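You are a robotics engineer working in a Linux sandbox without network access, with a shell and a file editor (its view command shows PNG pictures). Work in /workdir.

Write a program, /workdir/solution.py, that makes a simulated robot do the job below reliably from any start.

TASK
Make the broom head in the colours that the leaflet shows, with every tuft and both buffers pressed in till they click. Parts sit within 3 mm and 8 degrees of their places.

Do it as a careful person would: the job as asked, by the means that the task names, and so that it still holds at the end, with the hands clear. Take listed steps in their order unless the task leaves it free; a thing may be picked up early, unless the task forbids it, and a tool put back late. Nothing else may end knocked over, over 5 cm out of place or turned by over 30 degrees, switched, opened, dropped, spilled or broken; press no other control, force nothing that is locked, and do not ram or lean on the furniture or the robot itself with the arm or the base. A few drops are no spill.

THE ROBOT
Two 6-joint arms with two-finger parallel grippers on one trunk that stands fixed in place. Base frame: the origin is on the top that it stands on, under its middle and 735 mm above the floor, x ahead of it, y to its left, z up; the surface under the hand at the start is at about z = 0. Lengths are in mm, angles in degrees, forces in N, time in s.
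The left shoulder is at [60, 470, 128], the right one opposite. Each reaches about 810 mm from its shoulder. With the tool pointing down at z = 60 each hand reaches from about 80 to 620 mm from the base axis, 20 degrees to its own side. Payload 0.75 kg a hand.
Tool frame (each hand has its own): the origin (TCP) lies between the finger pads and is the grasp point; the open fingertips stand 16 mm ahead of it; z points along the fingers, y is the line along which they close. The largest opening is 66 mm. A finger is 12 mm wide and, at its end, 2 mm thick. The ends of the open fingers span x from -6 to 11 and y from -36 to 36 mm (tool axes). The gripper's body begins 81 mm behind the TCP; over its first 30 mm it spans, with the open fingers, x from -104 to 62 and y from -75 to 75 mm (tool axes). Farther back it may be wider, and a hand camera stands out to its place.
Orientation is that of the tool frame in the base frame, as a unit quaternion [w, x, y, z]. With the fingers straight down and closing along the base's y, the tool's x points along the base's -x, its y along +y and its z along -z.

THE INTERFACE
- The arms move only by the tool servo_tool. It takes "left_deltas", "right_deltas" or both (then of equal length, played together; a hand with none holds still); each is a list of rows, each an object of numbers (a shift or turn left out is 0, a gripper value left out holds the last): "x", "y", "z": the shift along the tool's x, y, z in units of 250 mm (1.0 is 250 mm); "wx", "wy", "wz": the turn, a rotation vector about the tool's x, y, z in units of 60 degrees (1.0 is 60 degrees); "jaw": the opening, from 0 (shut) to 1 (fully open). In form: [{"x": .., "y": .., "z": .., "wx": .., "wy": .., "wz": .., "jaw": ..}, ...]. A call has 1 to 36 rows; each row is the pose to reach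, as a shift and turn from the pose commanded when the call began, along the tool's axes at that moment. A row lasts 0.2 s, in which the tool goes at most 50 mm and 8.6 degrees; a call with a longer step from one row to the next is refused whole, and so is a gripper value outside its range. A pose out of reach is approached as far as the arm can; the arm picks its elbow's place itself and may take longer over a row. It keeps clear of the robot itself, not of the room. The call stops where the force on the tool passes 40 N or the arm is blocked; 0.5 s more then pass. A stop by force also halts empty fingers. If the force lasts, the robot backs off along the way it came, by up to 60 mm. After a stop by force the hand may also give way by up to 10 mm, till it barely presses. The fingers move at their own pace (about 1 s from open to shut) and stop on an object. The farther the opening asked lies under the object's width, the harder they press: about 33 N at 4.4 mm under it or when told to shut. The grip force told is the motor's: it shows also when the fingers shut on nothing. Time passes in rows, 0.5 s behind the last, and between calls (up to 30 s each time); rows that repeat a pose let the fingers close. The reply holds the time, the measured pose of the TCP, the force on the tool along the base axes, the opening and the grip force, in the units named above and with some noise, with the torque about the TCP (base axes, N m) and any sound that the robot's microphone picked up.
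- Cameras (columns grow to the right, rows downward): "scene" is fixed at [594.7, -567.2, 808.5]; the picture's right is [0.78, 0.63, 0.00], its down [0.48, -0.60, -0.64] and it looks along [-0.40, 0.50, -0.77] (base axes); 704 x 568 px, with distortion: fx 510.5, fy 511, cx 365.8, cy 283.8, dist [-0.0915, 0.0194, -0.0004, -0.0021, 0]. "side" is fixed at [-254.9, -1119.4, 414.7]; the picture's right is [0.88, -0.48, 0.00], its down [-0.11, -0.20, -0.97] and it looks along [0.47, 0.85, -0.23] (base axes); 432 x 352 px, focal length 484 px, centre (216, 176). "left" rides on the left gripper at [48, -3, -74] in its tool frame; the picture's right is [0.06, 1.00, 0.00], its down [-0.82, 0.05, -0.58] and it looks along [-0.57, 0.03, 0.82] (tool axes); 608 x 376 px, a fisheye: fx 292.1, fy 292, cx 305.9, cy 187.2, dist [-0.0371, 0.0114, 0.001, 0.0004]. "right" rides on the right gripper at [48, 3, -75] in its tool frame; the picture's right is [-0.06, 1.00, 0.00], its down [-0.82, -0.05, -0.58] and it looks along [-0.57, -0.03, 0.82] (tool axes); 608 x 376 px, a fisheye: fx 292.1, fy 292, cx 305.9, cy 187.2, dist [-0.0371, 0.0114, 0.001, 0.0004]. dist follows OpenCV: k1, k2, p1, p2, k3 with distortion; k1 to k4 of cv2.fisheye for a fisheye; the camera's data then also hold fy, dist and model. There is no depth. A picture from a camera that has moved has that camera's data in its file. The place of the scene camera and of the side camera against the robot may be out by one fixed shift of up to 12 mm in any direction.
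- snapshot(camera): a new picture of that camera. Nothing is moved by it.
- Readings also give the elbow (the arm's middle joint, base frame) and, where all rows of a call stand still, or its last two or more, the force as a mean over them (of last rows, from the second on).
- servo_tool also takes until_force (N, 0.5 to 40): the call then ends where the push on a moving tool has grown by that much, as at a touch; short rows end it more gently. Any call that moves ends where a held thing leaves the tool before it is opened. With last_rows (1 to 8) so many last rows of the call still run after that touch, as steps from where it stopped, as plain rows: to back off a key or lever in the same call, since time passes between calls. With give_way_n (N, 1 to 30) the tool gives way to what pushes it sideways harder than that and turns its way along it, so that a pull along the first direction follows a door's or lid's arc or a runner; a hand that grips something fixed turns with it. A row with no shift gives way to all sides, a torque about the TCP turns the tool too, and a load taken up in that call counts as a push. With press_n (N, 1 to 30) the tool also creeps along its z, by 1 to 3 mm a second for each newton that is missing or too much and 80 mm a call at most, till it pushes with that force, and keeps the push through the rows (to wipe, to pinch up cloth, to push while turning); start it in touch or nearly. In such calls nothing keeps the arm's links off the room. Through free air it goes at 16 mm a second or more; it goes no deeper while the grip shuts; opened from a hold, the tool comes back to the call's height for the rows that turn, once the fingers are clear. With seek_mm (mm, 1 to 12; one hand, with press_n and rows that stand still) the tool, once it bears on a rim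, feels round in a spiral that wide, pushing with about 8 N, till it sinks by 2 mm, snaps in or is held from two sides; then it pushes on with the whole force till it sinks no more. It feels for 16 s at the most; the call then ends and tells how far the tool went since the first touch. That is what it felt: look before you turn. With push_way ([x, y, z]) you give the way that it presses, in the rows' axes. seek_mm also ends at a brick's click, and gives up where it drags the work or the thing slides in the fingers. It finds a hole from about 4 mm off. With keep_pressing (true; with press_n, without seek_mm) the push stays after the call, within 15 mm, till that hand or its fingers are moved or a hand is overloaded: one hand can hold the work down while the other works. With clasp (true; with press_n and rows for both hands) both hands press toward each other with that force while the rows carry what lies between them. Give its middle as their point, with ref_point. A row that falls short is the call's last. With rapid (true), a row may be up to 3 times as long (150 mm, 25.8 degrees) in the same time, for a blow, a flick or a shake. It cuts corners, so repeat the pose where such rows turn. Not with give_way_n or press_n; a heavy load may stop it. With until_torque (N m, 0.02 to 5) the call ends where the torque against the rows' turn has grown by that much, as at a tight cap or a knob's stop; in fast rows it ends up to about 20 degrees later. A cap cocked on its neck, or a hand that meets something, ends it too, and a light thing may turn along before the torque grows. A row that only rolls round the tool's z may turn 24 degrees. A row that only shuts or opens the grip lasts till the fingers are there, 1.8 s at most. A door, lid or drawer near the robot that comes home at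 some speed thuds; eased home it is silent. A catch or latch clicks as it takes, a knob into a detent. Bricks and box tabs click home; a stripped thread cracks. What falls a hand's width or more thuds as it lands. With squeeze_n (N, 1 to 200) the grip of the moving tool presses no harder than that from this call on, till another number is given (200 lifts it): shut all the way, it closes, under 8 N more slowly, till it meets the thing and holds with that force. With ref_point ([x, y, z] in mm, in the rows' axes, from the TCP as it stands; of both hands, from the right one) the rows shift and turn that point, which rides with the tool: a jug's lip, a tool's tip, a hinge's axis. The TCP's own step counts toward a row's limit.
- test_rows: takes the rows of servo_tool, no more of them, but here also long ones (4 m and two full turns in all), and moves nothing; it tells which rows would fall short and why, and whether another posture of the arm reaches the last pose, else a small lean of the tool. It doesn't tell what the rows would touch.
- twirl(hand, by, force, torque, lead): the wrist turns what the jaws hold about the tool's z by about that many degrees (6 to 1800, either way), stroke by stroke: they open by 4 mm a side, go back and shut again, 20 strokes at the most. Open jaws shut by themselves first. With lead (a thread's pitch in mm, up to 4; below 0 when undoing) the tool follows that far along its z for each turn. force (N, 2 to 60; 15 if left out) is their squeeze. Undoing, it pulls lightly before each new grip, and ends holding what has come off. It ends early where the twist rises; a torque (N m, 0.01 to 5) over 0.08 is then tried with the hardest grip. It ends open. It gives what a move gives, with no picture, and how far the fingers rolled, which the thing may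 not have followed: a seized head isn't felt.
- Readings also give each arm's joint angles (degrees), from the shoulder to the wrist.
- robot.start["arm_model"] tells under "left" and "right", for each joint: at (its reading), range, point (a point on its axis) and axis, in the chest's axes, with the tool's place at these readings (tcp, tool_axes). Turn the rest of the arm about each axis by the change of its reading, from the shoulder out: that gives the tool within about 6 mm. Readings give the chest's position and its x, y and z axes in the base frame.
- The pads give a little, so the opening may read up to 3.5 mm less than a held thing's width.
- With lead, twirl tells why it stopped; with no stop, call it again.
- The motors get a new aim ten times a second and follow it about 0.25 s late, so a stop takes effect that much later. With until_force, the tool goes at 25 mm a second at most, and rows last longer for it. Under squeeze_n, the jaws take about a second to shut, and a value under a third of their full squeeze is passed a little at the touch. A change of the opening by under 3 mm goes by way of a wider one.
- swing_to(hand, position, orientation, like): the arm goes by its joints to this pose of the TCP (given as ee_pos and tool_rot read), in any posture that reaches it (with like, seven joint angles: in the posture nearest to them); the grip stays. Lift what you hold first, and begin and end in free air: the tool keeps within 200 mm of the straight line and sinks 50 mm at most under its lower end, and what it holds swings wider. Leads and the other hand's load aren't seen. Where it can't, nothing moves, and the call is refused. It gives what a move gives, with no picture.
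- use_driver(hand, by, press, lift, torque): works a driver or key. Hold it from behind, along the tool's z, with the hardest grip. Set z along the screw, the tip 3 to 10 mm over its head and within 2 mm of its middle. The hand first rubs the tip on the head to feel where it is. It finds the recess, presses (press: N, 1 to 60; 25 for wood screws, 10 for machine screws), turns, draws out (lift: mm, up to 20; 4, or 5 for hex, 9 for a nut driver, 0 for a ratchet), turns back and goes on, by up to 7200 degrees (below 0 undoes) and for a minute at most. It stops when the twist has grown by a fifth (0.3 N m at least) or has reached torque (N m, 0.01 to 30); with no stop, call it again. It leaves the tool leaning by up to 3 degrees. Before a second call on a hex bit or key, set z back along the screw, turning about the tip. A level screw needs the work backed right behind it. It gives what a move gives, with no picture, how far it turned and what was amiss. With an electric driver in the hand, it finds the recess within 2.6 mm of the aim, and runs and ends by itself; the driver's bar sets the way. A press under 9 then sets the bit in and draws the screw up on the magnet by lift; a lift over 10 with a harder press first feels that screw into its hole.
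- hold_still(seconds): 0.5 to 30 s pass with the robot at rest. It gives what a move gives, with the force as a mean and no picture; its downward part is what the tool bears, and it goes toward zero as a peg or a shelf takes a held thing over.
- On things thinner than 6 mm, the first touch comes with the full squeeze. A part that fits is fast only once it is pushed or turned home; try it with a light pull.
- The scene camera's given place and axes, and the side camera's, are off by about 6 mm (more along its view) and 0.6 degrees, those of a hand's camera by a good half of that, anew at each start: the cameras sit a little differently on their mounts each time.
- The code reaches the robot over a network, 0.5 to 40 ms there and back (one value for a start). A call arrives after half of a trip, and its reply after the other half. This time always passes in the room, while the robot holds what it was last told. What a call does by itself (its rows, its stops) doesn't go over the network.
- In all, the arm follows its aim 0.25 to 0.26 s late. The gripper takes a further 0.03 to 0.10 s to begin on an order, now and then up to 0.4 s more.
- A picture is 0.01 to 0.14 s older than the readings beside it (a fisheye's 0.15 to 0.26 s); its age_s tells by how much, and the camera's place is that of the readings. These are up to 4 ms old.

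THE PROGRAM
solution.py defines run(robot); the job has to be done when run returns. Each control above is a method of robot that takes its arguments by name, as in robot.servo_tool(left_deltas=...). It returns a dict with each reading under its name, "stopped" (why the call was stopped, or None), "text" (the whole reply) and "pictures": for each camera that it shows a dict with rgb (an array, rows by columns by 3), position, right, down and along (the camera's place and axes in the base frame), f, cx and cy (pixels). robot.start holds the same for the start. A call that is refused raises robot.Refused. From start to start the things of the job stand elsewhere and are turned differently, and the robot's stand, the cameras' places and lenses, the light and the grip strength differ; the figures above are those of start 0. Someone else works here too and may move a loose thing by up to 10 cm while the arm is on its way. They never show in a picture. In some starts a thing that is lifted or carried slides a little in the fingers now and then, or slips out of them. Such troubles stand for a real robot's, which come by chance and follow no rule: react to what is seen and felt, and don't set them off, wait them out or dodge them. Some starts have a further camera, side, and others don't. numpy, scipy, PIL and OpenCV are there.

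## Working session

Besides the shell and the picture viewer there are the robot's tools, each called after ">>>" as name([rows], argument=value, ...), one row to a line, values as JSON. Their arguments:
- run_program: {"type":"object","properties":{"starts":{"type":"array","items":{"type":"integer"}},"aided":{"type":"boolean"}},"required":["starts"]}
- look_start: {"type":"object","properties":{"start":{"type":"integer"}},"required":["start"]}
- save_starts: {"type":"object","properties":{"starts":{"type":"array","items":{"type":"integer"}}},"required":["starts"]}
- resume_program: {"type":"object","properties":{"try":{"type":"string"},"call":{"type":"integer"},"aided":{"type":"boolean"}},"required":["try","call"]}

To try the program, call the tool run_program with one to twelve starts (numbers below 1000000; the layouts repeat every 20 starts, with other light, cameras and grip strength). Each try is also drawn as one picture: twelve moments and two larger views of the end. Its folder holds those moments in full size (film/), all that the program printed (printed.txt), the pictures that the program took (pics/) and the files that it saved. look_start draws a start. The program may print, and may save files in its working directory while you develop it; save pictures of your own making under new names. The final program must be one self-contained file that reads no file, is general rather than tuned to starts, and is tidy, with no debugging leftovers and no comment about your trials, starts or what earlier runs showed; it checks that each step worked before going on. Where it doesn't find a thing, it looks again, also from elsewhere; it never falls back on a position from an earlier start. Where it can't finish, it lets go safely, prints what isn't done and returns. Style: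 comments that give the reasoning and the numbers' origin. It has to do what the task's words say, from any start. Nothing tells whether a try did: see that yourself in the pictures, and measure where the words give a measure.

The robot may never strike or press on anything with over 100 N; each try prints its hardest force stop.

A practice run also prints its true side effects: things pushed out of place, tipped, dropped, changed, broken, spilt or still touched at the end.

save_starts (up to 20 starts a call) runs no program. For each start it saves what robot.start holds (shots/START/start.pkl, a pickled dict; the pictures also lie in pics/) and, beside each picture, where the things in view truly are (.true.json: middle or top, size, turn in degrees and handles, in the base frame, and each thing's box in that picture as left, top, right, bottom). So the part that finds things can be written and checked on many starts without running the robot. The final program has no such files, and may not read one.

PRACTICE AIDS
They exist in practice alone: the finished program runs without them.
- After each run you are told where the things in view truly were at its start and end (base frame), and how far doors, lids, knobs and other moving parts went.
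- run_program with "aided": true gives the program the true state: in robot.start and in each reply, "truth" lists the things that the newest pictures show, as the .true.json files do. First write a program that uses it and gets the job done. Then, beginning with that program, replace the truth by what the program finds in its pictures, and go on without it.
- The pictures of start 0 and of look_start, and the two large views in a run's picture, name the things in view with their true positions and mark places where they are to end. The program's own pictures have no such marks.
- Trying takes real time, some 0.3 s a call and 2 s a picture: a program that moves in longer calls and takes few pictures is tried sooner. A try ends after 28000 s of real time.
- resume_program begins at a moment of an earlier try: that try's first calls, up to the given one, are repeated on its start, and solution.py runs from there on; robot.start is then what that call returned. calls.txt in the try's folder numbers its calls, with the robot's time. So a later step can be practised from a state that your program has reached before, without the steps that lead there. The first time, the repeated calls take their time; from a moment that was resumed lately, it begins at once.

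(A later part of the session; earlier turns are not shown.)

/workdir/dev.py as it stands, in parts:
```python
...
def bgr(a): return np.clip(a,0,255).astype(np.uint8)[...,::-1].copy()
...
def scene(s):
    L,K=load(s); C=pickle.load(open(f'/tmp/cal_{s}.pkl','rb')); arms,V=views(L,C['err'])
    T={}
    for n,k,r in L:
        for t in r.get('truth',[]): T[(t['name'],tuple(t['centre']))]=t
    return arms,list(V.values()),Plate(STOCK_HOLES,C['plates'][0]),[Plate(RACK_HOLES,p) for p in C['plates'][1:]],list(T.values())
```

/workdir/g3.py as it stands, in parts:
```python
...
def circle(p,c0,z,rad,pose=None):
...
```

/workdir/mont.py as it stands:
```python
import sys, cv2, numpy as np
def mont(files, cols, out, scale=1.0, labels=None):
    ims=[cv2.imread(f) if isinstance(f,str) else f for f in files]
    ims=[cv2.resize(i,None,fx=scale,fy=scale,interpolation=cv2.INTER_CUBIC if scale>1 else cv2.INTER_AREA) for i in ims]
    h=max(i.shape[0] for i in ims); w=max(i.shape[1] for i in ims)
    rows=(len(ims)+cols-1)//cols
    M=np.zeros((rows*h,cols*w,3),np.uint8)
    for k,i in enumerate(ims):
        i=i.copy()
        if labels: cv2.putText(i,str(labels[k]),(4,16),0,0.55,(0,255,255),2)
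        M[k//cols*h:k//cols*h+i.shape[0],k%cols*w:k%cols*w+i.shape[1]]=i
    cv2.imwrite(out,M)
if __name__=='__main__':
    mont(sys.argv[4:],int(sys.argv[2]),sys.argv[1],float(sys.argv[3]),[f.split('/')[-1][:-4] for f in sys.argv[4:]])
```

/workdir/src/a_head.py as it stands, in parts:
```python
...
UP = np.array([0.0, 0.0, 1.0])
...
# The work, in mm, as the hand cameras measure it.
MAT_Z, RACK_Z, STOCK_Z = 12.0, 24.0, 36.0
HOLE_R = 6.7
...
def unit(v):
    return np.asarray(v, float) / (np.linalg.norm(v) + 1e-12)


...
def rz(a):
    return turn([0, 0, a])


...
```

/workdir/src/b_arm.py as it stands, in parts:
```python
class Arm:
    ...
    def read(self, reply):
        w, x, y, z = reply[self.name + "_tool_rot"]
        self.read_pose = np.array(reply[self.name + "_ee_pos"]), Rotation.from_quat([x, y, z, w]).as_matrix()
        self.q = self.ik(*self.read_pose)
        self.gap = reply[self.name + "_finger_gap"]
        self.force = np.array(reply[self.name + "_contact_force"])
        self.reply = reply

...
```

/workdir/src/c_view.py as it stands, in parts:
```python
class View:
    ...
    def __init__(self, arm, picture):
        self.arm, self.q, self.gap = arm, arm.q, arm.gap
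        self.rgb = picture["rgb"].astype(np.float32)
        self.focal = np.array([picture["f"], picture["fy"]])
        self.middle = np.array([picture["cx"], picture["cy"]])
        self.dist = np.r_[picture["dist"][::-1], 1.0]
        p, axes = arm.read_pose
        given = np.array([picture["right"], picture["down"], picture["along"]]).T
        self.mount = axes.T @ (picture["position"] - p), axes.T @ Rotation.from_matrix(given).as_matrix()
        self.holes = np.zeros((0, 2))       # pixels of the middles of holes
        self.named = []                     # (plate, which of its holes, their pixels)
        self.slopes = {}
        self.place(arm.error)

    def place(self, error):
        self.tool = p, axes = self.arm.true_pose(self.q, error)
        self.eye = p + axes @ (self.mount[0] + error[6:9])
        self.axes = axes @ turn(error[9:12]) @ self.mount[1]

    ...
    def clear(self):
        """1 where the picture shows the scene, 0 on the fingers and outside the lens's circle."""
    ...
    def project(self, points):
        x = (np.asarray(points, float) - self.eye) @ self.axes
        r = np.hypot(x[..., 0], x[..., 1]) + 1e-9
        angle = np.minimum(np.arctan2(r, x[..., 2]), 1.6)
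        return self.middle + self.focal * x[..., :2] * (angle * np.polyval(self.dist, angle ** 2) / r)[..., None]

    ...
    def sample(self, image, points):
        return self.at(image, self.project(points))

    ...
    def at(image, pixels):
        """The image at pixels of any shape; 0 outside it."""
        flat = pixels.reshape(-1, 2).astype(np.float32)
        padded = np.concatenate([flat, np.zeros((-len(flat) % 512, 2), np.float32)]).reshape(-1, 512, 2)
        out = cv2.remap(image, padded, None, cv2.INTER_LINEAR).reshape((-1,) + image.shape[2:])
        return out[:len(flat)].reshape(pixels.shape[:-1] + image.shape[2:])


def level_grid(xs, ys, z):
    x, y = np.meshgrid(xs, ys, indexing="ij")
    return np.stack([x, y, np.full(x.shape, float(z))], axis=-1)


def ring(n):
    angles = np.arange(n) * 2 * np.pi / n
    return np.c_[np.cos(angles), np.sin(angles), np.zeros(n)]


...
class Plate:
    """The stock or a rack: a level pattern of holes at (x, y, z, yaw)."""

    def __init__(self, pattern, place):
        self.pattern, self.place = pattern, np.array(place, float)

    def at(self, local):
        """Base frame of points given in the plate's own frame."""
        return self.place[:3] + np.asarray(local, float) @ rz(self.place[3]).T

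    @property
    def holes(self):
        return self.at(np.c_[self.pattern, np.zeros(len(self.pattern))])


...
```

View /workdir/v/a.png

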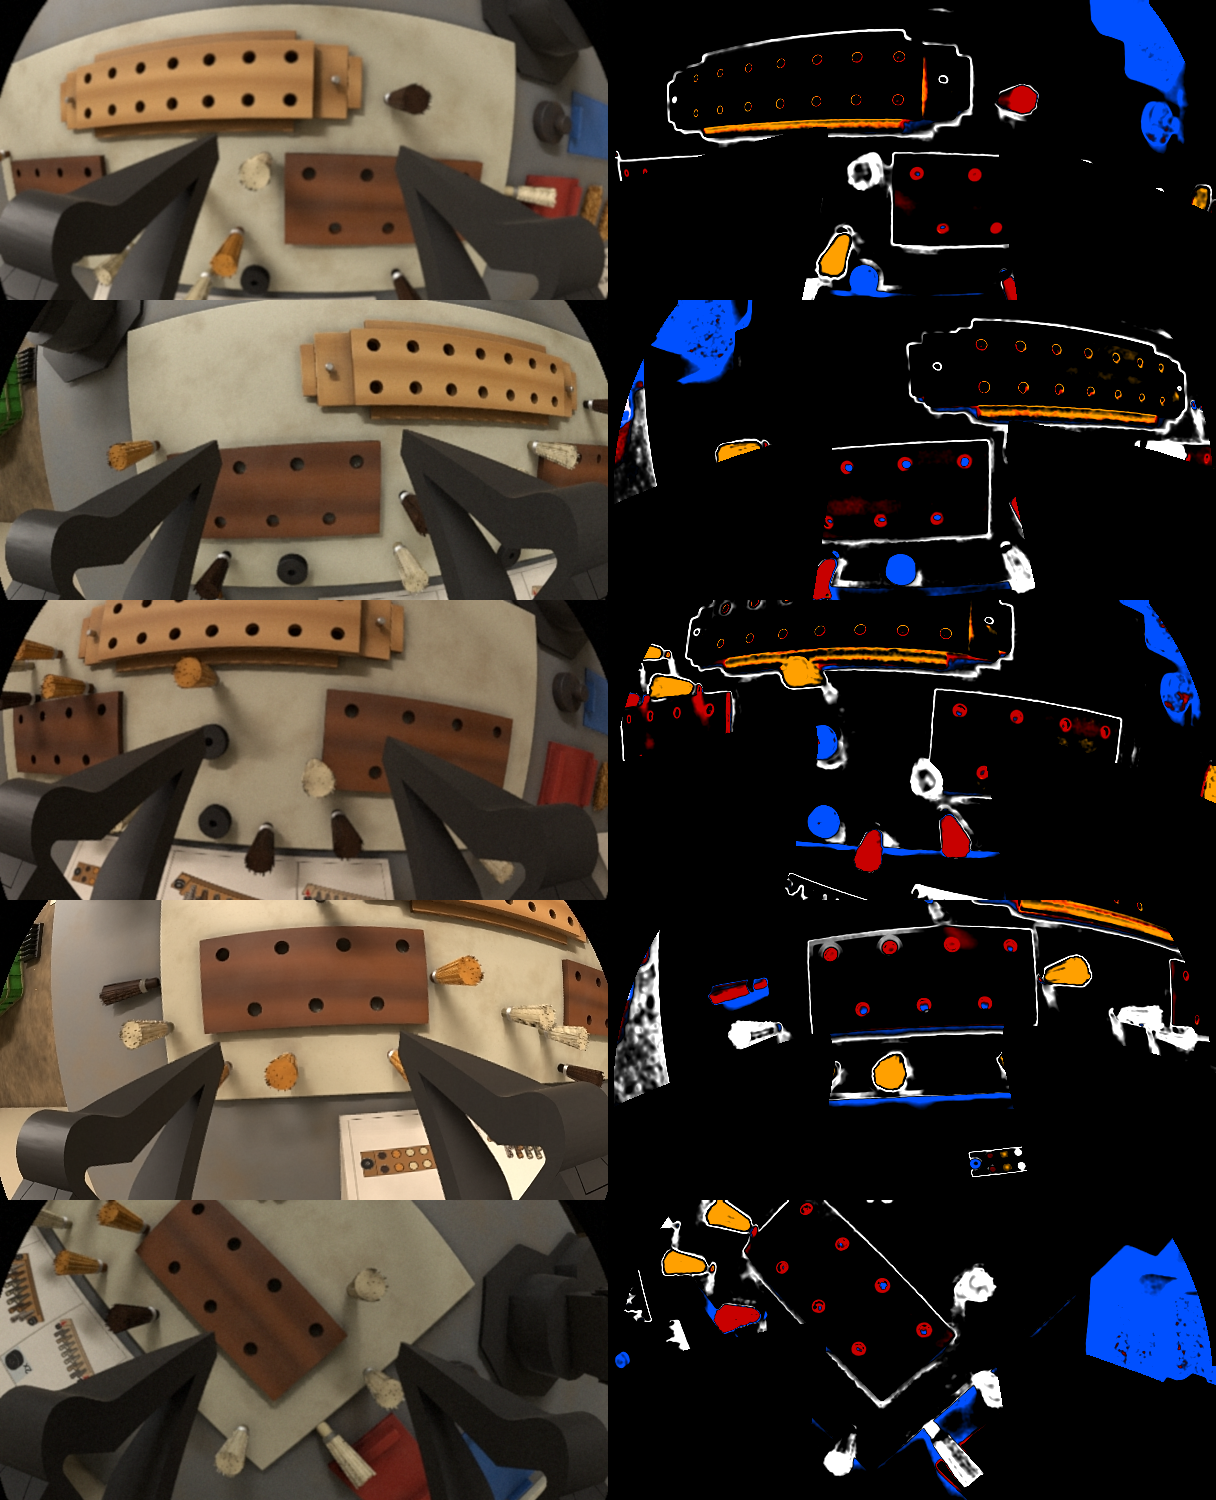

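```bash
cd /workdir && cat > src/e_find.py <<'E'
def ramp(x, zero, one):
    return np.clip((x - zero) / (one - zero), 0, 1)


class Bench:
    """The things that stay put, as boxes in the stock's frame: (x, y) middle, half sizes, top."""

    BOXES = np.array([(82.5, 0, 167.5, 400, MAT_Z),
                      (125, 230, 50, 115, RACK_Z), (125, -230, 50, 115, RACK_Z),
                      (0, 0, 52, 122, 22), (0, 0, 30, 190, 22), (0, 0, 38, 175, STEP_Z), (0, 0, 38, 140, STOCK_Z)])

    def __init__(self, stock):
        self.stock = stock

    def height(self, points, margin=0.0):
        """The top of what lies under these points; the table is at 0."""
        local = self.stock.local(points)
        top = np.zeros(local.shape[:-1])
        for x, y, half_x, half_y, z in self.BOXES:
            over = (np.abs(local[..., 0] - x) < half_x + margin) & (np.abs(local[..., 1] - y) < half_y + margin)
            top = np.where(over, np.maximum(top, z), top)
        return top

    def board_colour(self, view):
        points = self.stock.at(level_grid(np.arange(-75, 245, 12), np.arange(-390, 391, 12), MAT_Z - STOCK_Z))
        bare = (self.height(points, 12) == MAT_Z) & (view.sample(view.clear, points) > 0.9)
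        away = np.where(bare, np.linalg.norm(points - view.eye, axis=-1), np.inf)
        nearest = away <= min(np.partition(away.ravel(), 300)[300], 1e4)
        return np.median(view.sample(view.rgb, points[nearest]), axis=0)

    def evidence(self, view):
        """Per pixel, 0 to 1: looks like each of KINDS, and like none of them. All 0 where the hand hides it.

        Colours are logs of ratios to the board's colour, which takes out light, exposure and cast.
        Typical (lightness, red-green, green-blue): cream (0, .04, .07), golden (-.6, .36, .72), dark
        (-1.6, .33, .27), rubber (-1.35, 0, -.08), stock (-.2, .25, .32), rack (-.85, .4, .25).
        Cream is so near the board's colour that the grain of the bristles has to be there too.
        """
        if view.evidence is None:
            rgb = view.rgb / self.board_colour(view).astype(np.float32)
            r, g, b = np.log(cv2.GaussianBlur(rgb, (0, 0), 1) + 0.02).transpose(2, 0, 1)
            light, red, yellow = (r + g + b) / 3, r - g, g - b
            grey = np.log(rgb.mean(axis=2) + 0.1)
            grain = cv2.GaussianBlur(np.abs(cv2.GaussianBlur(grey, (0, 0), 0.7) - cv2.GaussianBlur(grey, (0, 0), 1.8)), (0, 0), 2)
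            cream = (ramp(red + yellow, 0.02, 0.07) * ramp(red + yellow, 0.34, 0.26) * ramp(red, -0.01, 0.015)
                     * ramp(yellow, -0.03, 0.01) * ramp(light, -0.85, -0.55) * ramp(grain, 0.007, 0.014))
            golden = ramp(yellow, 0.42, 0.56) * ramp(red, 0.6, 0.5) * ramp(light, -1.7, -1.4)
            dark = ramp(light, -1.0, -1.3) * ramp(red, 0.12, 0.2) * ramp(red, 0.6, 0.5) * ramp(yellow, 0.62, 0.5)
            rubber = ramp(light, -0.85, -1.1) * ramp(red, 0.14, 0.08)
            # Thin lines are mixed colours at edges.
            kinds = cv2.morphologyEx(np.dstack([cream, golden, dark, rubber]), cv2.MORPH_OPEN, np.ones((4, 4)), anchor=(1, 1))
            view.evidence = np.dstack([kinds, np.clip(1 - kinds.sum(axis=2), 0, 1)]) * view.clear[..., None]
        return view.evidence

    def occupancy(self, views, points):
        """For each kind, 0 to 1: how well the views agree that it fills these points.

        A view in which a point looks like another part says nothing, as that part may stand in the way.
        """
        votes = np.zeros(points.shape[:-1] + (5,), np.float32)
        for view in views:
            weight = ramp(np.linalg.norm(points - view.eye.astype(np.float32), axis=-1), 450, 300)
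            near = weight > 0
            if near.any():
                evidence, pixels = self.evidence(view), view.project(points[near])
                votes[near] += weight[near, None] * np.c_[view.at(evidence[..., :4], pixels), view.at(evidence[..., 4], pixels)]
        return votes[..., :4] / (votes[..., :4] + 1.5 * votes[..., 4:] + 0.6)
E
python3 - <<'E'
s=open('/workdir/src/c_view.py').read()
s=s.replace('''        self.slopes = {}
''','''        self.slopes, self.evidence = {}, None
''')
s=s.replace('''    @property
    def holes(self):''','''    def local(self, points):
        return (points - self.place[:3]) @ rz(self.place[3])

    @property
    def holes(self):''')
open('/workdir/src/c_view.py','w').write(s)
s=open('/workdir/src/a_head.py').read()
s=s.replace("MAT_Z, RACK_Z, STOCK_Z = 12.0, 24.0, 36.0","KINDS = \"cream\", \"golden\", \"dark\", \"buffer\"\nMAT_Z, RACK_Z, STEP_Z, STOCK_Z = 12.0, 24.0, 22.0, 36.0")
open('/workdir/src/a_head.py','w').write(s)
s=open('/workdir/src/e_find.py').read()
s=s.replace("np.ones((4, 4)), anchor=(1, 1))","np.ones((5, 5)))")
open('/workdir/src/e_find.py','w').write(s)
E
cat > m10.py <<'E'
from dev import *
import time
out=[]
for s in (2,17,8):
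    arms,V,st,racks,T=scene(f'009_start{s}'); B=Bench(st); t=time.time()
    for v in V: B.evidence(v)
    t1=time.time()
    G=np.stack(np.meshgrid(np.arange(140,600,4.),np.arange(-560,561,4.),np.arange(4,106,4.),indexing='ij'),-1).astype(np.float32)
    O=B.occupancy(V,G)*(G[...,2]>B.height(G,3)+1)[...,None]; print(t1-t,time.time()-t1)
    M=np.sort(O,2)[:,:,-4:].mean(2)[::-1,::-1]
    im=cv2.resize(bgr(M@np.array([[255,255,255],[255,160,0],[200,0,0],[0,80,255]])),None,fx=4,fy=4,interpolation=cv2.INTER_NEAREST)
    for t in T: cv2.circle(im,(int(562-t['centre'][1]),int(598-t['centre'][0])),22,(0,255,0),1)
    out.append(im)
mont(out,1,'v/a.png')
E
python3 m10.py
```

```text
1.2888476848602295 5.191849946975708
1.3209173679351807 6.21847939491272
1.120720386505127 6.195058822631836
```

View /workdir/v/a.png

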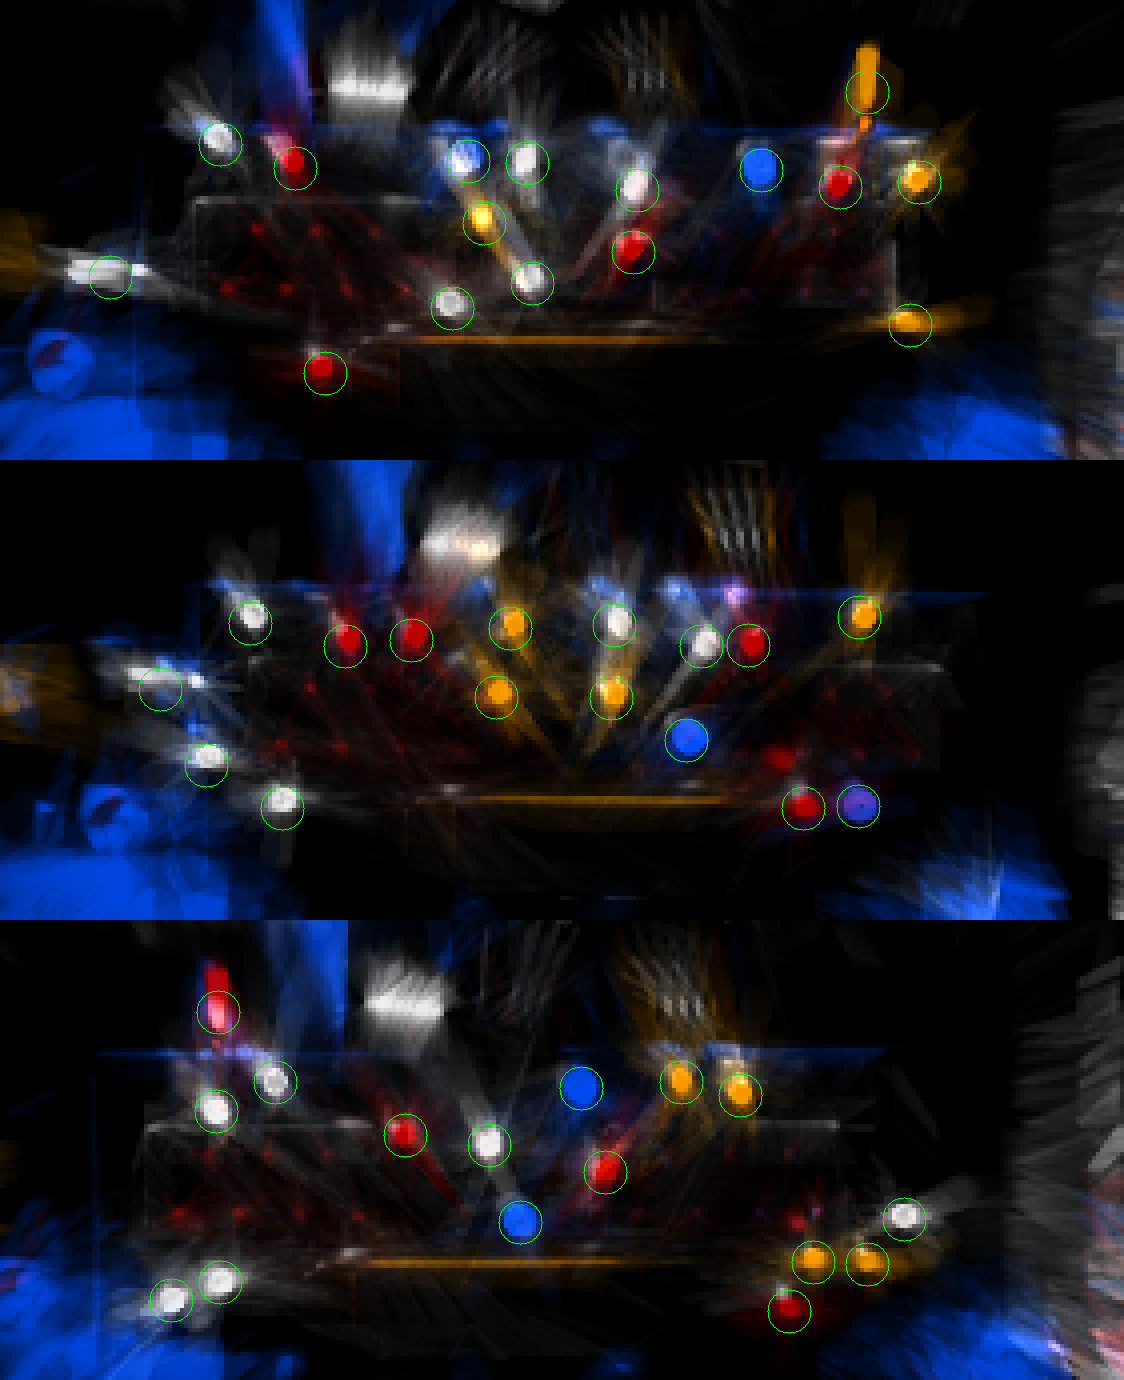

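```bash
cd /workdir && cat > m11.py <<'E'
from dev import *
arms,V,st,racks,T=scene('009_start9')
out=[]
def best(p,n):
    c=[v for v in V if v.sample(v.clear,p+ring(8)*20).min()>.9]; return sorted(c,key=lambda v:np.linalg.norm(p-v.eye))[:n]
for t in T:
    if 'buffer' in t['name']:
        p=np.r_[t['centre'][:2],28.]
        for v in best(p,2):
            im=bgr(v.sample(v.rgb,p+level_grid(np.arange(30,-30,-.2),np.arange(30,-30,-.2),0))**.6*12); out.append(im); print((v.eye-p).round())
for sg in(1,-1):
    p=st.at([0,sg*161.5,-14]); 
    for v in best(p,4):
        side=unit(np.cross(UP,v.eye-p)); h,s=np.meshgrid(np.arange(35,-25,-.2),np.arange(-30,30,.2),indexing='ij')
        im=bgr(v.sample(v.rgb,p+h[...,None]*UP+s[...,None]*side)); print((v.eye-p).round())
        for hh in range(-20,31,10): cv2.line(im,(0,int((35-hh)*5)),(20,int((35-hh)*5)),(0,255,0)); cv2.putText(im,str(hh+22),(22,int((35-hh)*5)+4),0,.4,(0,255,0))
        cv2.line(im,(150,280),(150,300),(0,255,0)); out.append(im)
mont(out,4,'v/a.png')
E
python3 m11.py | tr '\n' ' '
```

```text
[-77.  26. 276.] [-208.   95.  177.] [-119.   82.  279.] [-164.   23.  276.] [ 46. -13. 288.] [ 67.  58. 290.] [ 97. -74. 285.] [ -49. -156.  269.] [ 47.  -8. 284.] [-40. 135. 259.] [ 71. -77. 285.] [ 53. 115. 280.] 
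```

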